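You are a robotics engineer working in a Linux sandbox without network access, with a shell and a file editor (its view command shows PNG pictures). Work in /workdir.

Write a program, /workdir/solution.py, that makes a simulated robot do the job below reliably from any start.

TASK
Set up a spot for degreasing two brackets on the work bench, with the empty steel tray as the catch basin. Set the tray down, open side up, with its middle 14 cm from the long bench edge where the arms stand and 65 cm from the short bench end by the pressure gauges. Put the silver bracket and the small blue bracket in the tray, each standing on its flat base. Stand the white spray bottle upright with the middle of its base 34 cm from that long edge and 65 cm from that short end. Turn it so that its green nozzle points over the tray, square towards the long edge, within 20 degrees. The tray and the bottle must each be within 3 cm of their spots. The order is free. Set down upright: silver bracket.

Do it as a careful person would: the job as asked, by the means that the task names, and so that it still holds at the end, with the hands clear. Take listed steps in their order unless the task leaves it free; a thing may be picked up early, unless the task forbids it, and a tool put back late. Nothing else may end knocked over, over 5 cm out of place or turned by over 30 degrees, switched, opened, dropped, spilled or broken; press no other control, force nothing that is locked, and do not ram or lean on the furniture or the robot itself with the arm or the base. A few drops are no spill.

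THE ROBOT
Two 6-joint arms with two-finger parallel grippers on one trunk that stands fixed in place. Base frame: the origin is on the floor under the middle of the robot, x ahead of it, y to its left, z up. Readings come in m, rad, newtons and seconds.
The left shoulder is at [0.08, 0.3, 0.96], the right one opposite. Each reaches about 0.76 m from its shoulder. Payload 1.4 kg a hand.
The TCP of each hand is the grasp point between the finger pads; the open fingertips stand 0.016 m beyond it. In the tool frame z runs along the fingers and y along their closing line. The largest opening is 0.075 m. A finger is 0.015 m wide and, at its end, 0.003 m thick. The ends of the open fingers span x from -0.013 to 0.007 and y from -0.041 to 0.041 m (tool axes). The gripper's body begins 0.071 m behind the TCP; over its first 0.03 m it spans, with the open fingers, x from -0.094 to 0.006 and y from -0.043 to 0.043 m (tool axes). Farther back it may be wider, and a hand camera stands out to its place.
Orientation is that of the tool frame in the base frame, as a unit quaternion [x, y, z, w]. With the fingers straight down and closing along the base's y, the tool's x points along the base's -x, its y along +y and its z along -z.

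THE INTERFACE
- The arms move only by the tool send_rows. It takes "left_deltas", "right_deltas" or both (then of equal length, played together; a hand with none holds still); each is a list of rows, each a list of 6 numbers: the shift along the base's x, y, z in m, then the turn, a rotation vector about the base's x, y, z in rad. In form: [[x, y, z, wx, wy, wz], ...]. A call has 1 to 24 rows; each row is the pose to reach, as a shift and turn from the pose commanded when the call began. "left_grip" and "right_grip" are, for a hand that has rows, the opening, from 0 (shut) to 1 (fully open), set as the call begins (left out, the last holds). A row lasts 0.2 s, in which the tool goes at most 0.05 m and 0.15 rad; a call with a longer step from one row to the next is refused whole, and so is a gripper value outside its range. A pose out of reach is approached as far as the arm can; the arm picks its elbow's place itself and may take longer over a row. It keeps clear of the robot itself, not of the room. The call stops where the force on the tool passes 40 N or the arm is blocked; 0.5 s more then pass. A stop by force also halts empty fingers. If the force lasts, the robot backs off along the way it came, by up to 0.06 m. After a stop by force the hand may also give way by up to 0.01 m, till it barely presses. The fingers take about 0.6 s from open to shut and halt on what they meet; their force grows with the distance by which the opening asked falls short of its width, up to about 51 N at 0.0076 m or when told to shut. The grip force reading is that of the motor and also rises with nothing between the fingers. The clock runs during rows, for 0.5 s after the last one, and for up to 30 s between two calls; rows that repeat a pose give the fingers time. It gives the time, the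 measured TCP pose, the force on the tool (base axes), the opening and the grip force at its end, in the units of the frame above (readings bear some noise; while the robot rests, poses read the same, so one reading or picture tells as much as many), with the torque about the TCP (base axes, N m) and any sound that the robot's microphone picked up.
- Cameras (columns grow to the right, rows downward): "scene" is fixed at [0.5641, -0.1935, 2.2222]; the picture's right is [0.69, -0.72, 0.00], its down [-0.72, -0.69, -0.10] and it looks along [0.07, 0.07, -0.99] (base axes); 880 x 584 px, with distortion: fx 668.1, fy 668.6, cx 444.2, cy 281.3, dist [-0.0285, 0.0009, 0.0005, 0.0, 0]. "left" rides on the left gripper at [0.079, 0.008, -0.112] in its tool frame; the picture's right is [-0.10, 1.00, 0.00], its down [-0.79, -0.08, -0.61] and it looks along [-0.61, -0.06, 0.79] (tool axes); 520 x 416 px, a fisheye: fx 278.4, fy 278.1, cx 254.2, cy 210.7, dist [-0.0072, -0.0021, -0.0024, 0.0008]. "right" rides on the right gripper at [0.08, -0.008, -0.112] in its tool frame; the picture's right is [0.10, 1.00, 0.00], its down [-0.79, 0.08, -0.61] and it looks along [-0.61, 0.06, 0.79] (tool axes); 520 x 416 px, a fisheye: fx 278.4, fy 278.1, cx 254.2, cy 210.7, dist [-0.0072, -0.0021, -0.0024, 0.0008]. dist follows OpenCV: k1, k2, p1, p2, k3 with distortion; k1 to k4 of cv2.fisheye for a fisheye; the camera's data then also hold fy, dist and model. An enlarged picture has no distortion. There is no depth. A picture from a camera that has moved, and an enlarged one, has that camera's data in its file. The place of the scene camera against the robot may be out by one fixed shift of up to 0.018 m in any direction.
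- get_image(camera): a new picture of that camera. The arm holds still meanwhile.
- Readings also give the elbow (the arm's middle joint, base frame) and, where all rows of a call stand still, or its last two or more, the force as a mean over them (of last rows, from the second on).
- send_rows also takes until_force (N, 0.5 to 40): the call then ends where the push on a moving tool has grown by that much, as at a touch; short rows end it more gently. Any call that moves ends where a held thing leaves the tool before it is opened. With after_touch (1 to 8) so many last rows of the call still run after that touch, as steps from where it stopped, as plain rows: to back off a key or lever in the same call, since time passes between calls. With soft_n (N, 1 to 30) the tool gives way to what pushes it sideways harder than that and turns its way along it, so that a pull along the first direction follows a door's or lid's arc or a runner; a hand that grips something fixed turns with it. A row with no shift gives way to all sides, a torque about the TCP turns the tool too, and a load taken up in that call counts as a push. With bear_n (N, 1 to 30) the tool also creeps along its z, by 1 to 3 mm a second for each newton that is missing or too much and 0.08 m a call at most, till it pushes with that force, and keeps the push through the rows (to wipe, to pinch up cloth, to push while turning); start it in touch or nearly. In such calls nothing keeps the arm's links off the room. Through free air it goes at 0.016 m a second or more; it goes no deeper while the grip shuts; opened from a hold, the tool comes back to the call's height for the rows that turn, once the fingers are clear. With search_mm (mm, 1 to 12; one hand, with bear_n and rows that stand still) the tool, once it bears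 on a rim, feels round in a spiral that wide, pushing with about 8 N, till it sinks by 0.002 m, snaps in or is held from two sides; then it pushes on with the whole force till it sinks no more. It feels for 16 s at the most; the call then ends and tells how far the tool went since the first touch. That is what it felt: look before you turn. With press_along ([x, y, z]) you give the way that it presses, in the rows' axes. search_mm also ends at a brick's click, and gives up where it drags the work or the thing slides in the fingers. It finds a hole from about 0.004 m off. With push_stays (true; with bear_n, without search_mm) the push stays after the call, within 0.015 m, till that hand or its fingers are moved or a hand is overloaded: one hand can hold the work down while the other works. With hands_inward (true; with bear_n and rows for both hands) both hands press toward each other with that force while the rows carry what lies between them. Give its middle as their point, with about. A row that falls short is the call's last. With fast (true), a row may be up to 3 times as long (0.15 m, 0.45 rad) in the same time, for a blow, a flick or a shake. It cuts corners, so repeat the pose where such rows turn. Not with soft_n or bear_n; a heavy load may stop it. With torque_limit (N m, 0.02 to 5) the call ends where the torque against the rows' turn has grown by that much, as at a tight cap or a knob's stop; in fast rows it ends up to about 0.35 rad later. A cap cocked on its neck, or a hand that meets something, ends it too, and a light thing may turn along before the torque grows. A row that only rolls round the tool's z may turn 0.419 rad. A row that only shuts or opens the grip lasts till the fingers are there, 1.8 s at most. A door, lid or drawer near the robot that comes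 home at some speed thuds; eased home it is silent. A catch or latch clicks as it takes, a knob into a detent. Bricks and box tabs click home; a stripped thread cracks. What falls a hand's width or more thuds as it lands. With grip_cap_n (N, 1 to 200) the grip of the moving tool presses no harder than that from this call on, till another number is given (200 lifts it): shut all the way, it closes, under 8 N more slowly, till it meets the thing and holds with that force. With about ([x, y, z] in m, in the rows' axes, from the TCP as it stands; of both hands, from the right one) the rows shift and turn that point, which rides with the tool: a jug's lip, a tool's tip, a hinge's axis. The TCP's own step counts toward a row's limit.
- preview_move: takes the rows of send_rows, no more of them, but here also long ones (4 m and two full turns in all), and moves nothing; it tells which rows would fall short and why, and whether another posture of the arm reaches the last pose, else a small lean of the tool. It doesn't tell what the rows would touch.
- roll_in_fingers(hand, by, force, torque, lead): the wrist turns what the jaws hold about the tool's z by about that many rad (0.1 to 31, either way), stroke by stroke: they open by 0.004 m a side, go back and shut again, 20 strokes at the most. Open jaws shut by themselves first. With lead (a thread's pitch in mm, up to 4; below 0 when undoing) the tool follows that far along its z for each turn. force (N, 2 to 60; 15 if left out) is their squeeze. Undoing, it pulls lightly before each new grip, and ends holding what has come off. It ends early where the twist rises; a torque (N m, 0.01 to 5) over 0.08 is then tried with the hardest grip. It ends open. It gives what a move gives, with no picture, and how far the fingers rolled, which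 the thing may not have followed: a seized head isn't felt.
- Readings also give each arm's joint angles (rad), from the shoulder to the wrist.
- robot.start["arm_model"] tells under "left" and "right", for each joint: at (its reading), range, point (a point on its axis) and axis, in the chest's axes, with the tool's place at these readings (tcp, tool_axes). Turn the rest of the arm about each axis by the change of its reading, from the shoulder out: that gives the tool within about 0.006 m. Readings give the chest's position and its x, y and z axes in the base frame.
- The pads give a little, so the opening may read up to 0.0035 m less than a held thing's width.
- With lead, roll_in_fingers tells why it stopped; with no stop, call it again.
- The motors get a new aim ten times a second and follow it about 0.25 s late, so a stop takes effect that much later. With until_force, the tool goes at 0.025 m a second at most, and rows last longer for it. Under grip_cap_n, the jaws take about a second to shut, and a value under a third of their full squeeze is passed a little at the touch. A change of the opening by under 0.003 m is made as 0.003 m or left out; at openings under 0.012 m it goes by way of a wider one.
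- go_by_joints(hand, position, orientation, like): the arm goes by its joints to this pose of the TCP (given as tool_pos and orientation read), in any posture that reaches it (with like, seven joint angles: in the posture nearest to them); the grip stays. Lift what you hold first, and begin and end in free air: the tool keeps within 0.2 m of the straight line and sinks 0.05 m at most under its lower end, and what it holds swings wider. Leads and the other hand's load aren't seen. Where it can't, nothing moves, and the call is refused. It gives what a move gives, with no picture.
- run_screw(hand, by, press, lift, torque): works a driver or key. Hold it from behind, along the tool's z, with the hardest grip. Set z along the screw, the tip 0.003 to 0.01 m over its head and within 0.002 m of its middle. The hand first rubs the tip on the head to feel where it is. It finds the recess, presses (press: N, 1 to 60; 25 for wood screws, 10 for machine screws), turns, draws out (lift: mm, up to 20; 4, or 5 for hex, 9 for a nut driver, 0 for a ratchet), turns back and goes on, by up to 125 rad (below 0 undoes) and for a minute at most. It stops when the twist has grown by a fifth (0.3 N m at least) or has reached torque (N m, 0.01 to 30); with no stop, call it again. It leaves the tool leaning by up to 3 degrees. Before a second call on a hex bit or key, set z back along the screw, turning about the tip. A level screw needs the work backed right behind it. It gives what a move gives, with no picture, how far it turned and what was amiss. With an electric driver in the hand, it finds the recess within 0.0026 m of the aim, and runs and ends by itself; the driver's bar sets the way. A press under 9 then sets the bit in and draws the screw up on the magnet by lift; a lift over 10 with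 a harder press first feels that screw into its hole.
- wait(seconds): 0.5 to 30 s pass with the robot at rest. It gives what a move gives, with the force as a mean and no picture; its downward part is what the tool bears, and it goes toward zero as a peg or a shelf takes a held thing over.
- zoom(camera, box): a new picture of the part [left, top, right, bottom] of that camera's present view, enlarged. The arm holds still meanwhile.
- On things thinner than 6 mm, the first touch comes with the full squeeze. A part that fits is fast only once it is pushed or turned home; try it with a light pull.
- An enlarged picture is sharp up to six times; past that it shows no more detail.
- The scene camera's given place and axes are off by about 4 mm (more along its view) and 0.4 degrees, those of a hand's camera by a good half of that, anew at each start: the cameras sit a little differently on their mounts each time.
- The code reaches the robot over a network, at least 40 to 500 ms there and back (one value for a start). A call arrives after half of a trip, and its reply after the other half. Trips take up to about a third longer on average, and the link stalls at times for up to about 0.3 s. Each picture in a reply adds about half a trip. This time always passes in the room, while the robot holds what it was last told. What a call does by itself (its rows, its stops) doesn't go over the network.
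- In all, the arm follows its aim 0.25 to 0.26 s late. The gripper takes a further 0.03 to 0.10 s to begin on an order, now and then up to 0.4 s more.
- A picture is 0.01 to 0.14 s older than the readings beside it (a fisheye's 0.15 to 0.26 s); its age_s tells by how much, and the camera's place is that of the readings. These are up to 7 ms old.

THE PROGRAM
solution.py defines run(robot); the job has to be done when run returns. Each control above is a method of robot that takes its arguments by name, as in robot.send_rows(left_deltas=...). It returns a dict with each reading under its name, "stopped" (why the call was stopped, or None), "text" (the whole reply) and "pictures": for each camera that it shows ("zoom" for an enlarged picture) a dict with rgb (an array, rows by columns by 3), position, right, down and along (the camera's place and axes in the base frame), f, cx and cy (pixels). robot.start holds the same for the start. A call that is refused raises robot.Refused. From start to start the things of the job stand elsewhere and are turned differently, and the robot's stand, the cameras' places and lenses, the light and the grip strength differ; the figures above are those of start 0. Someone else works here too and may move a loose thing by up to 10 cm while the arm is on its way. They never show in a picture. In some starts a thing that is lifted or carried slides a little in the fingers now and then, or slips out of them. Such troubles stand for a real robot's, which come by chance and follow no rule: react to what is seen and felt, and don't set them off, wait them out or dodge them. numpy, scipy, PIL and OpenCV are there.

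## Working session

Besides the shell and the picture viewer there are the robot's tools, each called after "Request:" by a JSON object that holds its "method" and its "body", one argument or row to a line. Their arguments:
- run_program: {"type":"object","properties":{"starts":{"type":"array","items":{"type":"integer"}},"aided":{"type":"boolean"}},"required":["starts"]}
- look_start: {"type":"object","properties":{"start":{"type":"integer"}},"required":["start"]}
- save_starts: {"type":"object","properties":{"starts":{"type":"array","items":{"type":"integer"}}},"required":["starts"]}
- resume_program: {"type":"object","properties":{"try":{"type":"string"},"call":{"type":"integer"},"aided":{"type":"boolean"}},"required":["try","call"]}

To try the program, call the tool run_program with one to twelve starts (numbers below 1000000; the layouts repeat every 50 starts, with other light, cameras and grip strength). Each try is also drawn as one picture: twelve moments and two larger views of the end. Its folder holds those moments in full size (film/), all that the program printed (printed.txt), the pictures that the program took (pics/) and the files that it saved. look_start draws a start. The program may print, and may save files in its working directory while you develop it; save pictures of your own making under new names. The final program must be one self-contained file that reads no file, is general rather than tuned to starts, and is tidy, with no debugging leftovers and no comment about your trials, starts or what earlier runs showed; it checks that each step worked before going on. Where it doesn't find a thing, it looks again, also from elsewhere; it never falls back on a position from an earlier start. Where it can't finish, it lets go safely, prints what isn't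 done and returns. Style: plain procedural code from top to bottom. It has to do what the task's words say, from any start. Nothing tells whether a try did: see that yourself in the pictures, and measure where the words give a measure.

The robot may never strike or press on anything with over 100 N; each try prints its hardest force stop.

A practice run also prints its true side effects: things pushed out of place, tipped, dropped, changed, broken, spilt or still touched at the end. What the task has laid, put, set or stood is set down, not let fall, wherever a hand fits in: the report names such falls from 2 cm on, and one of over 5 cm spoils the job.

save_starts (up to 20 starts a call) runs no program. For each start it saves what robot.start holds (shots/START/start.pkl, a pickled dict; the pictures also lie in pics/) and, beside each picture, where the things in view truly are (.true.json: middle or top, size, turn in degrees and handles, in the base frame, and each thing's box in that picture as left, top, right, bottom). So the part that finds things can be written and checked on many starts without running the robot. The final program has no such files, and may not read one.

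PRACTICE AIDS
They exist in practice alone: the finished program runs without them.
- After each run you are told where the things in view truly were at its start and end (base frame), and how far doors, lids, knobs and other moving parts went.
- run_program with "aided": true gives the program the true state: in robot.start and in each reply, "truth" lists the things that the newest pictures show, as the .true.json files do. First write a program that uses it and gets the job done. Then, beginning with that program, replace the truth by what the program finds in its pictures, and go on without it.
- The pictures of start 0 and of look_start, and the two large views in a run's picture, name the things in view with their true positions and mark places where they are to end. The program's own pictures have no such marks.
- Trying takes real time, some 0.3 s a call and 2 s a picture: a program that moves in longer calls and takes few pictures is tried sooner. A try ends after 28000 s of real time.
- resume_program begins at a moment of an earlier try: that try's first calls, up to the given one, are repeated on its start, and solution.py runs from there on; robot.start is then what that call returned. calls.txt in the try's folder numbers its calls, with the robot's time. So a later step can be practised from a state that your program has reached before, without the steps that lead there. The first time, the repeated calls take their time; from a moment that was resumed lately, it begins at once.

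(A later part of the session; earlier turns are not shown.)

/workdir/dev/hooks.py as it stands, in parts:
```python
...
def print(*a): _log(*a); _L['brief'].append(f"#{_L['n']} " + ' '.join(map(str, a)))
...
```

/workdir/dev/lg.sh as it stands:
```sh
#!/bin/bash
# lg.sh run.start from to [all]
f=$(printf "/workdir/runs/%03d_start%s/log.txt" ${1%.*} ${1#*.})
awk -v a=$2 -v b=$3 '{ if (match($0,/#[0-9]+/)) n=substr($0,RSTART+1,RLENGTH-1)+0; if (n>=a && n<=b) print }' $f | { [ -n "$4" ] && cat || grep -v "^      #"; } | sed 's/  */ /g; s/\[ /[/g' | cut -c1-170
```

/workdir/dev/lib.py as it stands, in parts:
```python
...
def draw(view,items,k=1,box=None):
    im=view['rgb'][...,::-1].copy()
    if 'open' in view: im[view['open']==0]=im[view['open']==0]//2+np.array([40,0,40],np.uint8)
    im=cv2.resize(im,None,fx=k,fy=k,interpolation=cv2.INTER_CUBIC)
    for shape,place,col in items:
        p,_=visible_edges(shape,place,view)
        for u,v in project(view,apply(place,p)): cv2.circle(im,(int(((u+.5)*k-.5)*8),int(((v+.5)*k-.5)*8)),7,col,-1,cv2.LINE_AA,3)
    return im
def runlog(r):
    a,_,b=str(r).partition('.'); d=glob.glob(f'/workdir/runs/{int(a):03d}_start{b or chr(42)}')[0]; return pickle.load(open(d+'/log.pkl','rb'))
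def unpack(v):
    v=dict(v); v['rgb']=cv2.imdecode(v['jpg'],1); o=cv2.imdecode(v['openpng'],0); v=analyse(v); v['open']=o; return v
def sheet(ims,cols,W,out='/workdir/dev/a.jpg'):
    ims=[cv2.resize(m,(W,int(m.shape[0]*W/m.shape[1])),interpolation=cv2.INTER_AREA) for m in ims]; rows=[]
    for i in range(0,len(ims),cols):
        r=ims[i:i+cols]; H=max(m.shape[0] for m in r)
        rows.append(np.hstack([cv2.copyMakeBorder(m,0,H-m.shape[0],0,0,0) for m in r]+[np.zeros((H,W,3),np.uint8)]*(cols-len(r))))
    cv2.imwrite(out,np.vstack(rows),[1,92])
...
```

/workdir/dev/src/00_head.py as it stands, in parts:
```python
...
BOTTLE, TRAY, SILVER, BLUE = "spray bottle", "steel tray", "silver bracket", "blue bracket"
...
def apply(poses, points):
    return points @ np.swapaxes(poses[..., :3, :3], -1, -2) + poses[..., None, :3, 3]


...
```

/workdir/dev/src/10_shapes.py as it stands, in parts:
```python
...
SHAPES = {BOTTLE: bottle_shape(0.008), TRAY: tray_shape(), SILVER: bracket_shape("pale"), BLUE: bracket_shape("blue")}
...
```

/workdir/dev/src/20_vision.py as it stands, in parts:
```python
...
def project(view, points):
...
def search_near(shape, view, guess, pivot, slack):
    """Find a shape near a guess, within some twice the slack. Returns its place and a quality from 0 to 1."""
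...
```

```bash
cd /workdir/dev; ./lg.sh 17.33 205 230; echo; ./lg.sh 17.13 158 180; echo; ./lg.sh 17.18 238 345
```

```text
 TRUE #205 plain bracket [0.529, -0.194, 0.929] yaw135.0 tilt1 foot0.91 moved [10. -42. -29.] -1.0
 take_aim #205
 fit62 #206 hand steel q0.55 at [0.528 -0.248 0.908] d[2 -8 8] tilt[1.4 0.6] err [7 0 8] -0deg 0.3s
 calibrate #206
 misread [0.1 -0.1 0.6 -0.8 -1.4 -4.1] bench [0.387 -0.889]
 AIM silv [2 -10 5] -> [2 -9 2]
 set_down #206
 TRUE #207 plain bracket [0.529, -0.196, 0.929] yaw135.0 tilt1 foot0.91 moved [0. -2. 0.] 0.0
 TRUE #208 plain bracket [0.532, -0.2, 0.923] yaw135.0 tilt0 foot0.904 moved [3. -4. -6.] 0.0
 TRUE #210 plain bracket [0.531, -0.199, 0.924] yaw135.0 tilt1 foot0.904 moved [0. 1. 1.] 0.0
 TRUE #211 plain bracket [0.529, -0.198, 0.923] yaw135.0 tilt0 foot0.904 moved [-2. 1. -1.] 0.0
 let_go #211
 fit63 #215 hand silver q0.46 at [0.537 -0.199 0.907] d[-2 0 3] tilt[-0.1 1.5] err [8 -1 3] 0deg 0.4s
ASKEW {'silver bracket'}
 placed err [9 0 0] 1deg
 survey #217
 fit64 #219 zoom spray q0.71 at [0.728 -0.237 0.9 ] d[0 0 0] tilt[-0. -0.] err [4 6 0] -0deg 0.5s
 fit65 #220 zoom steel q0.83 at [0.527 -0.241 0.9 ] d[0 0 0] tilt[0. 0.] err [6 7 0] -0deg 0.4s
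 fit66 #221 zoom blue b q0.84 at [0.516 -0.28 0.904] d[0 0 0] tilt[0. -0.] err [6 6 0] -0deg 0.6s
 fit67 #222 zoom silver q0.64 at [0.535 -0.192 0.904] d[-4 7 0] tilt[-0. -0.] err [6 6 0] 0deg 0.7s
 fit68 #222 zoom silver q0.25 at [0.526 -0.203 0.918] d[-12 -4 0] tilt[42. 39.] err [-3 -5 14] -2deg 0.7s
 fit69 #223 zoom silver q0.44 at [0.71 0.436 0.9 ] d[-21 6 0] tilt[-0. 0.] err [181 634 -4] -43deg 0.7s
 fit70 #223 zoom silver q0.43 at [0.732 0.405 0.914] d[1 -25 0] tilt[0.2 57.3] err [203 603 10] 45deg 0.8s
 fit71 #224 zoom silver q0.47 at [0.48 -0.317 0.904] d[2 -5 0] tilt[-0. -0.] err [-49 -119 0] 31deg 0.7s
 fit72 #224 zoom silver q0.38 at [0.478 -0.332 0.918] d[1 -20 0] tilt[15. 55.3] err [-51 -134 14] 30deg 0.7s
 fit73 #225 zoom silver q0.55 at [0.556 -0.314 0.904] d[24 16 0] tilt[0. -0.] err [27 -116 0] -59deg 0.6s
 fit74 #225 zoom silver q0.40 at [0.531 -0.324 0.918] d[-1 7 0] tilt[47.1 -32.7] err [2 -126 14] -80deg 0.7s
 fit75 #226 zoom silver q0.42 at [0.569 -0.264 0.904] d[22 -17 0] tilt[-0. 0.] err [40 -66 0] -62deg 0.5s
 fit76 #226 zoom silver q0.29 at [0.563 -0.268 0.918] d[15 -21 0] tilt[-4.2 -57.1] err [34 -70 14] 41deg 0.7s
 fit77 #227 zoom silver q0.30 at [0.483 -0.225 0.904] d[-22 10 0] tilt[0. -0.] err [-46 -27 0] -59deg 0.6s
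 fit78 #227 zoom silver q0.31 at [0.469 -0.223 0.918] d[-37 13 0] tilt[53.9 -19.5] err [-60 -25 14] -65deg 0.7s
 fit79 #228 zoom silver q0.63 at [0.535 -0.192 0.904] d[-26 2 0] tilt[-0. -0.] err [6 6 0] 0deg 0.6s
 fit80 #228 zoom silver q0.27 at [0.562 -0.193 0.918] d[0 1 0] tilt[-36. -44.6] err [33 5 14] 6deg 0.7s
 fit81 #229 zoom silver q0.63 at [0.535 -0.192 0.904] d[16 -9 0] tilt[-0. -0.] err [6 6 0] 0deg 0.6s
 fit82 #229 zoom silver q0.39 at [0.483 -0.17 0.918] d[-36 13 0] tilt[55.2 -15.2] err [-46 28 14] -60deg 0.8s
silver r FIN c2 p35 h16
PLAN g0.1 to [0.538 -0.199] 166 0.2s
 pick_up #229

 TRUE #158 plain bracket [0.518, -0.187, 0.924] yaw135.0 tilt1 foot0.904 moved [0. -2. -36.] 0.0
 TRUE #160 plain bracket [0.518, -0.187, 0.924] yaw135.0 tilt2 foot0.904 moved [0. 0. 0.] 0.0
 let_go #162
 TRUE #163 plain bracket [0.518, -0.186, 0.923] yaw136.0 tilt0 foot0.904 moved [0. 1. -1.] 1.0
 fit48 #166 hand silver q0.45 at [0.522 -0.2 0.906] d[-1 1 2] tilt[8.7 -5.5] err [4 -14 2] 2deg 0.6s
ASKEW {'silver bracket'}
 placed err [4 -14 0] -0deg
 survey #168
 fit49 #170 zoom spray q0.75 at [0.724 -0.255 0.9 ] d[0 0 0] tilt[0. 0.] err [-1 1 0] -1deg 0.6s
 fit50 #171 zoom steel q0.87 at [0.522 -0.244 0.9 ] d[0 0 0] tilt[-0. -0.] err [-1 2 0] -0deg 0.6s
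 fit51 #172 zoom blue b q0.87 at [0.523 -0.285 0.904] d[0 0 0] tilt[-0. 0.] err [-1 1 0] -0deg 0.9s
 fit52 #173 zoom silver q0.66 at [0.518 -0.185 0.904] d[-5 16 0] tilt[-0. -0.] err [0 1 0] 0deg 0.9s
 fit53 #173 zoom silver q0.32 at [0.515 -0.177 0.918] d[-8 24 0] tilt[-46.8 33. ] err [-3 9 14] -81deg 1.1s
 fit54 #174 zoom silver q0.43 at [0.707 0.441 0.9 ] d[-19 20 0] tilt[-0. -0.] err [189 627 -4] -47deg 0.9s
 fit55 #174 zoom silver q0.50 at [0.727 0.399 0.914] d[0 -22 0] tilt[-0. 57.3] err [209 585 10] 44deg 1.3s
 fit56 #175 zoom silver q0.46 at [0.475 -0.308 0.904] d[-19 17 0] tilt[0. 0.] err [-43 -122 0] -45deg 0.7s
 fit57 #175 zoom silver q0.30 at [0.478 -0.344 0.918] d[-17 -20 0] tilt[-1.1 57.3] err [-40 -158 14] 45deg 1.1s
 fit58 #176 zoom silver q0.37 at [0.573 -0.31 0.904] d[20 16 0] tilt[-0. -0.] err [55 -124 0] -51deg 0.7s
 fit59 #176 zoom silver q0.37 at [0.547 -0.344 0.918] d[-7 -18 0] tilt[-2.8 57.2] err [29 -158 14] 47deg 0.8s
 fit60 #177 zoom silver q0.31 at [0.57 -0.248 0.904] d[25 -4 0] tilt[-0. -0.] err [52 -62 0] -43deg 0.9s
 fit61 #177 zoom silver q0.32 at [0.548 -0.228 0.918] d[4 16 0] tilt[34.2 46. ] err [30 -42 14] 7deg 0.9s
 fit62 #178 zoom silver q0.37 at [0.475 -0.247 0.904] d[-26 -3 0] tilt[0. 0.] err [-43 -61 0] -45deg 0.8s
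 fit63 #178 zoom silver q0.29 at [0.463 -0.248 0.918] d[-38 -4 0] tilt[57.3 0.7] err [-55 -62 14] -45deg 0.9s
 fit64 #179 zoom silver q0.63 at [0.518 -0.185 0.904] d[-25 4 0] tilt[-0. -0.] err [0 1 0] 1deg 0.9s
 fit65 #179 zoom silver q0.31 at [0.534 -0.17 0.918] d[-10 19 0] tilt[-39.6 -41.4] err [16 16 14] 0deg 1.0s
 fit66 #180 zoom silver q0.65 at [0.518 -0.185 0.904] d[19 5 0] tilt[-0. -0.] err [0 1 0] 1deg 0.8s
 fit67 #180 zoom silver q0.40 at [0.489 -0.178 0.918] d[-10 11 0] tilt[-41.3 39.8] err [-29 8 14] -90deg 1.0s
silver r FIN c3 p35 h42
PLAN g0.1 to [0.522 -0.2 ] 1 0.6s
 pick_up #180

 TRUE #238 plain bracket [0.462, -0.34, 0.931] yaw165.0 tilt1 foot0.912 moved [1. 0. -4.] 0.0
 TRUE #239 plain bracket [0.461, -0.339, 0.925] yaw165.0 tilt1 foot0.905 moved [-1. 1. -6.] 0.0
 TRUE #240 plain bracket [0.463, -0.339, 0.924] yaw165.0 tilt1 foot0.904 moved [2. 0. -1.] 0.0
 TRUE #241 plain bracket [0.465, -0.34, 0.923] yaw165.0 tilt1 foot0.904 moved [2. -1. -1.] 0.0
 let_go #242
 TRUE #243 plain bracket [0.465, -0.34, 0.923] yaw165.0 tilt0 foot0.904 moved [0. 0. 0.] 0.0
 fit66 #246 hand silver q0.52 at [0.454 -0.344 0.906] d[2 0 2] tilt[-9.2 0.3] err [-11 -4 2] 3deg 0.5s
ASKEW {'silver bracket'}
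 placed err [-17 -3 0] 0deg
 survey #247
 fit67 #249 zoom spray q0.73 at [0.662 -0.301 0.9 ] d[0 0 0] tilt[-0. 0.] err [-16 -3 0] -1deg 0.5s
 fit68 #250 zoom steel q0.78 at [0.46 -0.3 0.9 ] d[0 0 0] tilt[-0. -0.] err [-13 -1 0] -1deg 0.6s
 fit69 #251 zoom blue b q0.88 at [0.521 0.069 0.9 ] d[0 0 0] tilt[-0. -0.] err [-12 -5 0] -1deg 0.6s
 fit70 #252 zoom silver q0.68 at [0.45 -0.341 0.904] d[-2 3 0] tilt[0. 0.] err [-15 -1 0] 0deg 0.5s
silver r FIN c1 p24 h16
PLAN g0.0 to [0.448 -0.343] -15 1.0s
 pick_up #252
 fit71 #254 hand silver q0.52 at [0.453 -0.345 0.905] d[2 -4 1] tilt[-7.7 1.4] err [-12 -5 1] 3deg 0.4s
 TRUE #256 plain bracket [0.491, -0.296, 0.923] yaw162.0 tilt0 foot0.904 moved [26. 44. 0.] -3.0
 fit72 #257 hand silver q0.30 at [0.445 -0.33 0.904] d[-7 16 -2] tilt[-16.4 4.2] err [-46 -34 0] 13deg 0.6s
 let_go #257
 fit73 #260 hand silver q0.32 at [0.457 -0.331 0.909] d[6 10 5] tilt[-4.1 0.1] err [-34 -35 5] 10deg 0.6s
ASKEW {'silver bracket'}
 placed err [-43 -47 0] 3deg
The silver bracket wasn't set down as planned: the hand camera doesn't show it where it was.
 survey #261
 fit74 #263 zoom spray q0.73 at [0.661 -0.301 0.9 ] d[0 0 0] tilt[-0. 0.] err [-17 -3 0] -1deg 0.4s
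 fit75 #264 zoom steel q0.77 at [0.46 -0.3 0.9 ] d[0 0 0] tilt[-0. -0.] err [-13 -1 0] -1deg 0.4s
 fit76 #265 zoom blue b q0.88 at [0.521 0.069 0.9 ] d[0 0 0] tilt[-0. -0.] err [-12 -5 0] -1deg 0.6s
 fit77 #266 zoom silver q0.22 at [0.467 -0.324 0.904] d[17 18 0] tilt[0. 0.] err [-24 -28 0] -1deg 0.7s
 fit78 #266 zoom silver q0.23 at [0.451 -0.31 0.918] d[0 31 0] tilt[10.7 56.3] err [-40 -14 14] 7deg 0.7s
 fit79 #267 zoom silver q0.46 at [0.669 0.361 0.9 ] d[-1 -2 0] tilt[0. -0.] err [178 657 -4] 18deg 0.7s
 fit80 #267 zoom silver q0.45 at [0.667 0.344 0.914] d[-2 -19 0] tilt[1.3 57.3] err [176 640 10] 17deg 0.7s
 fit81 #268 zoom silver q0.42 at [0.686 0.639 0.9 ] d[18 13 0] tilt[-0. 0.] err [195 935 -4] -73deg 0.7s
 fit82 #268 zoom silver q0.44 at [0.666 0.631 0.914] d[-2 5 0] tilt[57.3 -0.4] err [175 927 10] -72deg 0.8s
 fit83 #269 zoom silver q0.32 at [0.488 -0.376 0.904] d[21 -17 0] tilt[-0. 0.] err [-3 -80 0] -87deg 0.6s
 fit84 #269 zoom silver q0.33 at [0.456 -0.397 0.918] d[-11 -38 0] tilt[14.8 55.3] err [-35 -101 14] 3deg 0.6s
 fit85 #270 zoom silver q0.42 at [0.398 -0.353 0.904] d[-27 -5 0] tilt[-0. 0.] err [-93 -57 0] -86deg 0.6s
 fit86 #270 zoom silver q0.38 at [0.41 -0.385 0.918] d[-15 -37 0] tilt[14.4 55.5] err [-81 -89 14] 3deg 0.7s
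 fit87 #271 zoom silver q0.67 at [0.477 -0.298 0.904] d[-4 8 0] tilt[0. 0.] err [-14 -2 0] -0deg 0.7s
silver r FIN c1 p24 h42
PLAN g0.0 to [0.448 -0.343] 165 2.8s
 pick_up #271
 fit88 #273 hand silver q0.76 at [0.477 -0.302 0.901] d[1 -4 -3] tilt[-0.7 2.4] err [-14 -6 -3] -1deg 0.9s
 fit89 #276 hand silver q0.80 at [0.478 -0.305 0.901] d[0 -2 0] tilt[-0.5 1.6] err [-13 -9 -3] -0deg 0.5s
 TRUE #280 plain bracket [0.49, -0.298, 0.923] yaw163.0 tilt0 foot0.904 moved [-1. -2. 0.] 1.0
 carry #280
 TRUE #281 plain bracket [0.487, -0.299, 0.936] yaw163.0 tilt1 foot0.917 moved [-3. -1. 13.] 0.0
 TRUE #282 plain bracket [0.489, -0.3, 0.964] yaw163.0 tilt1 foot0.944 moved [2. -1. 28.] 0.0
 fit90 #283 hand silver q0.70 at [0.477 -0.306 0.942] d[0 -1 1] tilt[-0.3 -0.4] err [-12 -6 -3] -1deg 0.5s
 TRUE #284 plain bracket [0.48, -0.314, 0.96] yaw164.0 tilt2 foot0.939 moved [-9. -14. -4.] 1.0
 fit91 #285 hand silver q0.71 at [0.467 -0.32 0.94 ] d[-1 -1 2] tilt[0.6 -1.2] err [-13 -6 -1] 0deg 0.5s
 TRUE #286 plain bracket [0.468, -0.328, 0.939] yaw165.0 tilt1 foot0.919 moved [-12. -14. -21.] 1.0
 fit92 #287 hand silver q0.54 at [0.454 -0.333 0.919] d[-1 0 2] tilt[-0.9 -1.3] err [-14 -5 -1] 2deg 0.6s
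 TRUE #288 plain bracket [0.462, -0.339, 0.938] yaw166.0 tilt1 foot0.919 moved [-6. -11. -1.] 1.0
 take_aim #288
 fit93 #289 hand steel q0.62 at [0.457 -0.307 0.898] d[-3 -6 -2] tilt[0.3 0.7] err [-16 -8 -2] -1deg 0.2s
 calibrate #289
 misread [0.4 -0. -1.7 -3.2 0.4 -3.2] bench [0.312 -0.948]
 AIM silv [0 -3 -3] -> [2 1 -2]
 set_down #289
 TRUE #290 plain bracket [0.46, -0.342, 0.935] yaw166.0 tilt1 foot0.916 moved [-2. -3. -3.] 0.0
 TRUE #292 plain bracket [0.46, -0.343, 0.93] yaw166.0 tilt1 foot0.911 moved [-1. -1. -4.] 0.0
 TRUE #293 plain bracket [0.461, -0.343, 0.928] yaw166.0 tilt1 foot0.909 moved [1. 0. -2.] 0.0
 TRUE #294 plain bracket [0.46, -0.343, 0.924] yaw166.0 tilt1 foot0.905 moved [-1. 0. -4.] 0.0
 TRUE #296 plain bracket [0.462, -0.343, 0.923] yaw166.0 tilt1 foot0.904 moved [2. 0. 0.] 0.0
 let_go #297
 TRUE #298 plain bracket [0.463, -0.344, 0.923] yaw164.0 tilt0 foot0.904 moved [1. -1. 0.] -2.0
 fit94 #301 hand silver q0.52 at [0.453 -0.347 0.907] d[3 -1 3] tilt[-9.6 -0. ] err [-10 -3 3] 3deg 0.5s
ASKEW {'silver bracket'}
 placed err [-15 -1 0] 1deg
 survey #302
 fit95 #304 zoom spray q0.73 at [0.661 -0.303 0.9 ] d[0 0 0] tilt[-0. 0.] err [-17 -5 0] -1deg 0.5s
 fit96 #305 zoom steel q0.77 at [0.459 -0.301 0.9 ] d[0 1 0] tilt[-0. -0.] err [-14 -2 0] -1deg 0.6s
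 fit97 #306 zoom blue b q0.88 at [0.52 0.067 0.9 ] d[0 0 0] tilt[-0. -0.] err [-13 -7 0] -1deg 0.7s
 fit98 #307 zoom silver q0.68 at [0.447 -0.348 0.904] d[-3 -2 0] tilt[-0. 0.] err [-16 -4 0] -0deg 0.6s
silver r FIN c1 p24 h16
PLAN g0.0 to [0.448 -0.344] 165 1.4s
 pick_up #307
 fit99 #309 hand silver q0.75 at [0.449 -0.349 0.903] d[2 -1 -1] tilt[0.2 1. ] err [-14 -5 -1] -1deg 0.7s
 fit100 #312 hand silver q0.76 at [0.449 -0.349 0.903] d[0 -1 0] tilt[-0.1 0.4] err [-14 -5 -1] 1deg 0.5s
 carry #316
 TRUE #317 plain bracket [0.457, -0.344, 0.928] yaw165.0 tilt1 foot0.909 moved [-5. 1. 5.] 0.0
 TRUE #318 plain bracket [0.462, -0.346, 0.938] yaw164.0 tilt1 foot0.919 moved [5. -2. 10.] -1.0
 fit101 #319 hand silver q0.72 at [0.449 -0.35 0.919] d[-1 0 2] tilt[-0.9 0.3] err [-13 -4 0] 0deg 0.6s
 TRUE #320 plain bracket [0.461, -0.346, 0.936] yaw164.0 tilt1 foot0.917 moved [-1. 0. -2.] 0.0
 fit102 #321 hand silver q0.69 at [0.448 -0.348 0.918] d[-1 -1 2] tilt[-1. -0.5] err [-13 -2 1] 1deg 0.4s
 TRUE #322 plain bracket [0.459, -0.344, 0.937] yaw165.0 tilt0 foot0.918 moved [-2. 2. 1.] 1.0
 take_aim #322
 fit103 #323 hand steel q0.64 at [0.458 -0.303 0.899] d[-1 -1 -1] tilt[0.1 0.5] err [-15 -4 -1] -0deg 0.2s
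 calibrate #323
 misread [0.4 -0. -1.7 -3.2 0.2 -3.3] bench [0.311 -0.949]
 AIM silv [2 1 -2] -> [3 2 -2]
 set_down #323
 TRUE #325 plain bracket [0.461, -0.342, 0.936] yaw165.0 tilt1 foot0.917 moved [2. 2. -1.] 0.0
 TRUE #326 plain bracket [0.461, -0.342, 0.934] yaw165.0 tilt1 foot0.915 moved [0. 0. -2.] 0.0
 TRUE #327 plain bracket [0.46, -0.342, 0.93] yaw165.0 tilt0 foot0.911 moved [-1. 0. -4.] 0.0
 TRUE #328 plain bracket [0.459, -0.342, 0.925] yaw165.0 tilt0 foot0.906 moved [-1. 0. -5.] 0.0
 TRUE #329 plain bracket [0.461, -0.342, 0.923] yaw165.0 tilt0 foot0.904 moved [2. 0. -2.] 0.0
 let_go #331
 TRUE #332 plain bracket [0.464, -0.334, 0.923] yaw166.0 tilt0 foot0.904 moved [3. 8. 0.] 1.0
 fit104 #335 hand silver q0.54 at [0.455 -0.339 0.907] d[6 5 3] tilt[-12.2 3.3] err [-8 -4 3] -1deg 0.4s
ASKEW {'silver bracket'}
 placed err [-15 -9 0] -1deg
 survey #336
 fit105 #338 zoom spray q0.72 at [0.66 -0.303 0.9 ] d[0 0 0] tilt[-0. 0.] err [-18 -5 0] -1deg 0.5s
 fit106 #339 zoom steel q0.77 at [0.459 -0.302 0.9 ] d[0 0 0] tilt[-0. 0.] err [-15 -3 0] -1deg 0.4s
 fit107 #340 zoom blue b q0.88 at [0.52 0.067 0.9 ] d[0 0 0] tilt[-0. -0.] err [-13 -7 0] -1deg 0.5s
 fit108 #341 zoom silver q0.68 at [0.448 -0.339 0.904] d[-1 5 0] tilt[-0. 0.] err [-15 -4 0] 0deg 0.5s
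silver r FIN c0 p24 h16
PLAN g0.0 to [0.448 -0.344] 165 1.1s
 pick_up #341
 fit109 #343 hand silver q0.55 at [0.451 -0.337 0.909] d[4 2 5] tilt[-9.9 -0.4] err [-12 -2 5] 3deg 0.4s
```

```bash
cd /workdir/dev; cat > crop.py <<'E'
from lib import *
cols=int(sys.argv[1]); W=int(sys.argv[2]); ims=[]; logs={}
for a in sys.argv[3:]:
    r,ks=a.split(':'); L=logs.setdefault(r,runlog(r))
    for k in ks.split(','):
        f=L['fits'][int(k)]; v=unpack(f['view']); K=3 if f['kind']=='hand' else 1
        im=draw(v,[(SHAPES[f['name']],f['place'],(0,0,255))],K)
        p=project(v,apply(f['place'],SHAPES[f['name']]['points']))*K; c=(p.min(0)+p.max(0))/2; h=int(np.ptp(p,axis=0).max()*.85)
        im=cv2.getRectSubPix(im,(2*h,2*h),tuple(map(float,c))); im=cv2.resize(im,(W,W))
        if f['kind']=='hand': im=im[::-1,::-1].copy()
        cv2.putText(im,f"{r}:{k} q{f['q']:.2f}",(5,22),0,.7,(255,255,0),2); ims.append(im)
sheet(ims,cols,W)
E
python crop.py 4 380 17.18:66,71,94,99,104,109 17.33:63 17.13:48
```

```text
(no output)
```

View /workdir/dev/a.jpg

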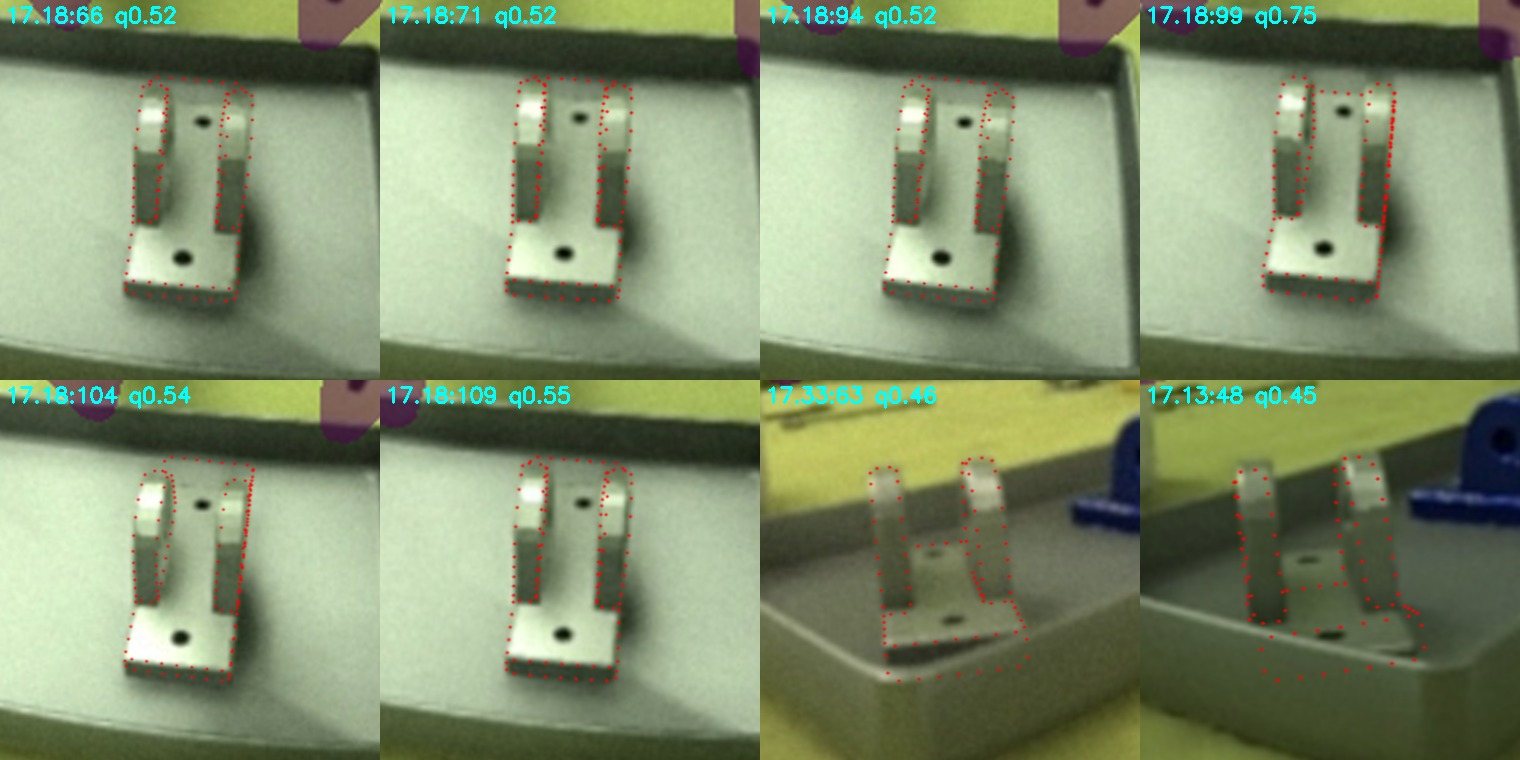

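```bash
cd /workdir/dev; for s in 33 12 13 14 15 16 17 18; do echo "== $s"; grep -A6 take_aim ../runs/017_start$s/log.txt | grep -E "hand steel|AIM (silv|blue)|zoom steel" | sed 's/  */ /g; s/\[ /[/g'; done
```

```text
== 33
 fit34 #124 zoom steel q0.77 at [0.519 -0.228 0.917] d[-6 6 0] tilt[0.1 0.1] err [4 12 10] 0deg 0.7s
 fit45 #160 hand steel q0.64 at [0.52 -0.245 0.9 ] d[-4 -6 0] tilt[1. 0.5] err [-1 3 0] 0deg 0.2s
 AIM blue [0 -5 -5] -> [2 -4 -5]
 fit62 #206 hand steel q0.55 at [0.528 -0.248 0.908] d[2 -8 8] tilt[1.4 0.6] err [7 0 8] -0deg 0.3s
 AIM silv [2 -10 5] -> [2 -9 2]
 fit87 #246 hand steel q0.60 at [0.525 -0.246 0.901] d[-1 -5 1] tilt[0.8 1.1] err [4 2 1] -1deg 0.2s
 AIM silv [2 -8 -1] -> [2 -7 -1]
== 12
 fit16 #65 zoom steel q0.71 at [0.519 -0.169 0.919] d[-7 11 0] tilt[-0.1 0.5] err [3 10 12] -0deg 0.4s
 fit34 #116 hand steel q0.50 at [0.539 -0.198 0.903] d[10 -17 3] tilt[-2.8 -1.5] err [15 -3 3] 4deg 0.4s
 fit35 #117 zoom steel q0.74 at [0.529 -0.183 0.9 ] d[0 -2 0] tilt[-0. 0.] err [5 12 0] -0deg 0.7s
 AIM silv [-4 -14 11] -> [-4 -14 11]
 fit67 #205 hand steel q0.62 at [0.525 -0.19 0.9 ] d[-1 -6 0] tilt[0.2 -0.1] err [1 5 0] 0deg 0.2s
 AIM blue [5 -6 -4] -> [5 -5 -4]
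== 13
 fit14 #63 zoom steel q0.82 at [0.514 -0.238 0.916] d[-5 6 0] tilt[0.1 0.3] err [0 2 6] -0deg 0.6s
 fit29 #109 hand steel q0.65 at [0.523 -0.25 0.899] d[-1 -6 -1] tilt[-0.1 -0.5] err [0 -4 -1] -0deg 0.2s
 AIM blue [5 -5 -1] -> [5 -3 -1]
 fit46 #156 hand steel q0.54 at [0.526 -0.26 0.902] d[3 -16 2] tilt[-0.7 1.1] err [3 -14 2] -1deg 0.3s
 fit47 #157 zoom steel q0.78 at [0.522 -0.244 0.9 ] d[0 0 0] tilt[-0. -0.] err [-1 2 0] -0deg 0.6s
 AIM silv [4 -17 2] -> [4 -17 2]
 fit72 #200 hand steel q0.60 at [0.523 -0.245 0.899] d[1 -1 -1] tilt[0.3 0.9] err [0 1 -1] -0deg 0.2s
 AIM silv [4 -4 0] -> [4 -4 0]
== 14
 fit40 #133 zoom steel q0.72 at [0.52 -0.239 0.916] d[4 4 0] tilt[-0.1 0. ] err [-1 9 12] 1deg 0.6s
 fit51 #169 hand steel q0.60 at [0.511 -0.253 0.895] d[-3 1 -5] tilt[0.5 0.6] err [-8 4 -5] 1deg 0.3s
 AIM silv [0 -1 -4] -> [1 -2 -3]
 fit78 #253 hand steel q0.62 at [0.514 -0.253 0.898] d[-1 -1 -2] tilt[-0.3 0.3] err [-5 4 -2] 1deg 0.1s
 AIM blue [2 -5 -5] -> [2 -5 -5]
== 15
 fit38 #111 zoom steel q0.69 at [0.458 -0.094 0.92 ] d[-3 -5 0] tilt[-0.4 0.1] err [-5 3 5] -0deg 0.7s
 fit54 #156 hand steel q0.57 at [0.466 -0.091 0.907] d[4 -2 7] tilt[0.9 0.5] err [-3 4 7] 0deg 0.4s
 AIM blue [9 -5 7] -> [6 -5 5]
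 fit72 #204 hand steel q0.60 at [0.464 -0.091 0.904] d[0 0 4] tilt[0.5 1.3] err [-5 4 4] -2deg 0.2s
 AIM silv [2 -1 0] -> [2 -1 0]
== 16
 fit14 #61 zoom steel q0.71 at [0.473 -0.176 0.918] d[2 7 0] tilt[-0.1 0.5] err [6 6 14] -0deg 0.7s
 fit29 #106 hand steel q0.64 at [0.466 -0.194 0.896] d[-2 -6 -4] tilt[-0. -0.1] err [-1 -2 -4] 0deg 0.3s
 AIM silv [4 -5 1] -> [4 -4 1]
 fit45 #151 hand steel q0.59 at [0.462 -0.199 0.908] d[-4 -16 8] tilt[-1.3 2.3] err [-5 -7 8] 1deg 0.4s
 fit46 #152 zoom steel q0.71 at [0.467 -0.184 0.9 ] d[0 0 0] tilt[0. -0.] err [0 8 0] 0deg 0.6s
 AIM blue [-5 -17 8] -> [-5 -17 8]
== 17
 fit37 #144 zoom steel q0.74 at [0.614 -0.232 0.917] d[-1 6 0] tilt[-0.3 -0.1] err [-4 8 1] -0deg 0.5s
 fit48 #180 hand steel q0.63 at [0.615 -0.245 0.898] d[-1 -3 -2] tilt[0. -0.3] err [-5 0 -2] 1deg 0.3s
 AIM blue [3 -2 -2] -> [3 -1 -2]
 fit75 #264 hand steel q0.54 at [0.618 -0.245 0.898] d[1 -2 -2] tilt[-0.2 1. ] err [-2 0 -2] -1deg 0.2s
 AIM silv [3 -4 1] -> [3 -4 1]
== 18
 fit54 #201 zoom steel q0.67 at [0.459 -0.293 0.916] d[0 3 0] tilt[-0.2 0.1] err [-13 1 6] -1deg 0.5s
 fit65 #236 hand steel q0.63 at [0.457 -0.305 0.897] d[-3 -5 -3] tilt[0.5 0.9] err [-16 -6 -3] -0deg 0.3s
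 AIM silv [1 -2 -3] -> [1 -1 -3]
 fit93 #289 hand steel q0.62 at [0.457 -0.307 0.898] d[-3 -6 -2] tilt[0.3 0.7] err [-16 -8 -2] -1deg 0.2s
 AIM silv [0 -3 -3] -> [2 1 -2]
 fit103 #323 hand steel q0.64 at [0.458 -0.303 0.899] d[-1 -1 -1] tilt[0.1 0.5] err [-15 -4 -1] -0deg 0.2s
 AIM silv [2 1 -2] -> [3 2 -2]
 fit113 #358 hand steel q0.60 at [0.458 -0.306 0.9 ] d[-1 -4 0] tilt[0.4 -0.1] err [-16 -7 0] 0deg 0.3s
 AIM silv [1 -1 -1] -> [1 0 -1]
 fit128 #401 hand steel q0.53 at [0.452 -0.302 0.9 ] d[-2 -3 0] tilt[0.5 1. ] err [-22 -3 0] -2deg 0.1s
 AIM blue [4 -7 0] -> [5 -6 1]
```

```bash
cd /workdir/dev; cat > t_aim.py <<'E'
from lib import *
import re
E=[]
for s in (33,12,13,14,15,16,17,18):
    L=runlog(f'17.{s}'); T=L['text']
    for i,l in enumerate(T):
        if 'take_aim' in l and 'hand steel' in T[i+1]:
            k=int(re.search(r'fit(\d+)',T[i+1]).group(1)); f=L['fits'][k]
            aim=next(t for t in T[i:] if 'AIM' in t); e0=np.array(re.search(r'\[(.*?)\]',aim).group(1).split(),float)
            plan=[w['plan'] for w in L['surveys'] if w['n']<f['n']][-1]
            out=[]
            v=unpack(f['view'])
            for sl in (f['args'][1], np.array([.008,.008,.005,.025,.025,.035]), np.array([.009,.009,.004,.02,.02,.02])):
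                p,q=search_near(SHAPES[TRAY],v,f['guess'],f['args'][0],sl)
                d=(p@plan['offset']-f['guess']@plan['offset'])[:3,3]*1000
                out.append(f'q{q:.2f} {(d-e0).round()}'); E.append(d-e0)
            print(s,k,plan['hand'][0],e0,*out)
E=np.array(E).reshape(-1,3,3); print(np.sqrt((E**2).mean(0)), E.mean(0))
E
python t_aim.py
```

```text
33 45 r [ 0. -5. -5.] q0.64 [-4. -1.  6.] q0.64 [-4. -2.  5.] q0.64 [-4. -2.  5.]
33 62 l [  2. -10.   5.] q0.56 [1. 1. 2.] q0.56 [1. 1. 2.] q0.55 [1. 1. 2.]
33 87 r [ 2. -8. -1.] q0.60 [-2.  3.  0.] q0.60 [-2.  3.  1.] q0.60 [-3.  3.  1.]
12 34 l [ -4. -14.  11.] q0.49 [12. -4. -7.] q0.50 [11. -4. -7.] q0.49 [13. -4. -8.]
12 67 r [ 5. -6. -4.] q0.62 [-6. -0.  4.] q0.62 [-6. -0.  4.] q0.63 [-6. -0.  4.]
13 29 r [ 5. -5. -1.] q0.65 [-6. -2. -0.] q0.65 [-6. -2. -0.] q0.65 [-6. -1. -0.]
13 46 l [  4. -17.   2.] q0.54 [-0.  1. -1.] q0.55 [-0.  1. -1.] q0.55 [-0.  1. -1.]
13 72 r [ 4. -4.  0.] q0.60 [-3.  3. -2.] q0.60 [-3.  3. -2.] q0.59 [-3.  3. -2.]
14 51 r [ 0. -1. -4.] q0.60 [-2.  1. -2.] q0.60 [-2.  1. -2.] q0.59 [-3.  1. -1.]
14 78 r [ 2. -5. -5.] q0.62 [-2.  4.  2.] q0.62 [-3.  4.  3.] q0.62 [-3.  4.  3.]
15 54 l [ 9. -5.  7.] q0.58 [-6.  4. -0.] q0.58 [-5.  4. -0.] q0.57 [-5.  4. -0.]
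15 72 l [ 2. -1.  0.] q0.60 [-1.  1.  2.] q0.59 [-1.  1.  2.] q0.59 [-1.  1.  3.]
16 29 r [ 4. -5.  1.] q0.64 [-6. -1. -5.] q0.64 [-6. -1. -5.] q0.64 [-6. -1. -5.]
16 45 l [ -5. -17.   8.] q0.58 [ 0.  2. -1.] q0.59 [ 0.  2. -1.] q0.58 [ 0.  2. -1.]
17 48 r [ 3. -2. -2.] q0.63 [-4. -1. -0.] q0.63 [-4. -1. -0.] q0.63 [-4. -1. -0.]
17 75 r [ 3. -4.  1.] q0.53 [ 0.  3. -4.] q0.53 [-0.  3. -4.] q0.54 [-2.  2. -4.]
18 65 r [ 1. -2. -3.] q0.63 [-4. -3.  1.] q0.64 [-4. -3.  1.] q0.64 [-4. -3.  1.]
18 93 r [ 0. -3. -3.] q0.62 [-2. -3.  2.] q0.62 [-2. -4.  2.] q0.63 [-3. -4.  2.]
18 103 r [ 2.  1. -2.] q0.63 [-3. -2.  1.] q0.64 [-3. -2.  1.] q0.64 [-3. -2.  1.]
18 113 r [ 1. -1. -1.] q0.61 [-1. -2.  1.] q0.61 [-1. -2.  1.] q0.61 [-5. -1.  0.]
18 128 r [ 4. -7.  0.] q0.54 [-4.  5. -2.] q0.53 [-4.  5. -2.] q0.54 [-4.  5. -2.]
[[4.224 2.648 2.918]
 [4.174 2.625 2.865]
 [4.577 2.514 2.81 ]] [[-2.041  0.43  -0.116]
 [-2.083  0.376 -0.118]
 [-2.348  0.35  -0.122]]
```

```bash
cd /workdir/dev; ./lg.sh 17.15 22 50 all | cut -c1-125
```

```text
 fit10 #22 hand spray q0.73 at [0.4 0.183 0.895] d[2 -3 -2] tilt[2.7 1.1] err [-1 9 -5] 2deg 0.3s
 calibrate #22
 misread [0.3 -3.1 -2.5 4.3 -0.1 5. ] bench [0.328 -0.728]
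 #23 t35.0 r n2 d[3. -1. -5.] -> [378. 158. 1125.] F[-1.5, -0.5, 1.8] w0.075 
 #24 t36.5 r n4 d[20. 26. 5.] -> [397. 184. 1130.] F[-4.0, -5.3, -1.9] w0.075 
 #25 t38.5 r n4 d[0. 0. 0.] -> [397. 183. 1130.] F[-3.4, -3.7, -0.5] w0.0316 
 TRUE #25 spray bottle [0.399, 0.174, 1.035] yaw55.0 tilt2 foot0.9 moved [-1. 2. 0.] 5.0
 carry #25
 #26 t40.6 r n7 d[-13. -9. 58.] -> [395. 182. 1134.] F[3.0, 3.1, -1.8] w0.0315 
 TRUE #26 spray bottle [0.398, 0.173, 1.035] yaw55.0 tilt1 foot0.9 moved [-1. -1. 0.] 0.0
 #27 t42.1 r n4 d[41. -39. -1.] -> [428. 150. 1132.] F[2.6, 4.6, -2.9] w0.0313 
 TRUE #27 spray bottle [0.425, 0.145, 1.035] yaw50.0 tilt0 foot0.9 moved [27. -28. 0.] -5.0
 #28 t43.6 r n4 d[41. -39. -0.] -> [468. 112. 1132.] F[1.5, 3.5, -2.6] w0.0313 
 TRUE #28 spray bottle [0.464, 0.108, 1.035] yaw42.0 tilt0 foot0.9 moved [39. -37. 0.] -8.0
 #29 t45.1 r n4 d[41. -39. 0.] -> [509. 68. 1130.] F[-9.1, -7.5, -5.4] w0.0313 
 TRUE #29 spray bottle [0.503, 0.064, 1.035] yaw33.0 tilt0 foot0.9 moved [39. -44. 0.] -9.0
 #30 t46.6 r n4 d[41. -39. 1.] -> [551. 29. 1130.] F[-5.4, -2.5, -4.8] w0.0313 
 TRUE #30 spray bottle [0.544, 0.028, 1.035] yaw26.0 tilt0 foot0.9 moved [41. -36. 0.] -7.0
 #31 t48.1 r n4 d[41. -39. 1.] -> [594. -10. 1129.] F[-6.2, -3.1, -4.5] w0.0313 
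 TRUE #31 spray bottle [0.585, -0.01, 1.035] yaw18.0 tilt1 foot0.9 moved [41. -38. 0.] -8.0
 #32 t49.6 r n4 d[31. -30. 1.] -> [626. -40. 1129.] F[-6.0, -2.0, -5.6] w0.0313 
 TRUE #32 spray bottle [0.617, -0.039, 1.035] yaw11.0 tilt1 foot0.9 moved [32. -29. 0.] -7.0
 #33 t51.2 r n4 d[31. -30. 1.] -> [657. -69. 1129.] F[-12.8, -5.4, -6.6] w0.0315 
 TRUE #33 spray bottle [0.648, -0.067, 1.035] yaw5.0 tilt1 foot0.9 moved [31. -28. 0.] -6.0
 take_aim #33
 fit11 #34 zoom spray q0.65 at [0.65 -0.047 0.892] d[-13 24 0] tilt[1. -0.4] err [-1 19 -9] -0deg 0.5s
 allow_for #34
 AIM spra [7 -20 -8] -> [-6 4 -9]
 set_down #34
 #35 t53.6 r n4 d[11. -25. -3.] -> [668. -96. 1129.] F[-2.6, 0.5, -6.1] w0.0315 
 TRUE #35 spray bottle [0.66, -0.092, 1.036] yaw4.0 tilt1 foot0.9 moved [12. -25. 0.] -1.0
 #36 t55.1 r n4 d[14. -31. 5.] -> [684. -126. 1129.] F[-5.8, -1.0, -6.5] w0.0315 
 TRUE #36 spray bottle [0.674, -0.123, 1.036] yaw1.0 tilt1 foot0.9 moved [14. -31. 0.] -3.0
 #37 t57.2 r n7 d[4. 8. -60.] -> [684. -125. 1127.] F[-0.6, -0.2, -0.6] w0.0315 
 let_go #37
 #38 t59.1 r n4 d[0. 0. 0.] -> [684. -125. 1127.] F[0.9, 0.8, 0.3] w0.075 
 TRUE #38 spray bottle [0.674, -0.116, 1.036] yaw-5.0 tilt2 foot0.899 moved [0. 7. 0.] -6.0
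 #39 t60.9 r n5 d[-68. 4. -15.] -> [618. -122. 1108.] F[6.3, 3.5, 0.4] w0.075 
 TRUE #39 spray bottle [0.672, -0.119, 1.035] yaw-5.0 tilt0 foot0.9 moved [-2. -3. -1.] 0.0
 #40 t62.6 r n4 d[-55. 3. -8.] -> [564. -119. 1101.] F[4.1, 1.7, -0.1] w0.075 
 #41 t66.4 r n15 d[-327. -283. 10.] -> [235. -403. 1115.] F[2.4, 1.8, 0.8] w0.075 
 placed err [-4 40 0] 5deg
 survey #41
 fit12 #43 zoom spray q0.71 at [0.678 -0.104 0.9 ] d[1 -1 0] tilt[0. -0.] err [3 15 0] -1deg 0.5s
 fit13 #44 zoom steel q0.57 at [0.686 0.309 0.9 ] d[0 0 0] tilt[-0. 0.] err [4 14 0] -0deg 0.5s
 fit14 #45 zoom steel q0.40 at [0.722 0.276 0.9 ] d[2 6 0] tilt[-0. -0.] err [40 -19 0] -86deg 0.5s
 fit15 #46 zoom steel q0.43 at [0.723 0.346 0.9 ] d[4 -1 0] tilt[0. -0.] err [41 51 0] -89deg 0.5s
 fit16 #47 zoom steel q0.40 at [0.723 0.346 0.9 ] d[1 -33 0] tilt[0. -0.] err [41 51 0] -89deg 0.5s
 fit17 #48 zoom blue b q0.85 at [0.467 0.391 0.9 ] d[0 0 0] tilt[0. -0.] err [5 15 0] 0deg 0.6s
 fit18 #49 zoom silver q0.75 at [0.417 0.501 0.9 ] d[0 0 0] tilt[0. -0.] err [6 15 0] -0deg 0.6s
spray r FIN c0 p100 h0
PLAN g0.0 to [0.671 -0.08 ] 180 0.0s
 pick_up #49
 #50 t79.1 r n15 d[316. 315. -5.] -> [549. -88. 1118.] F[-0.1, -0.6, 1.4] w0.075 
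```

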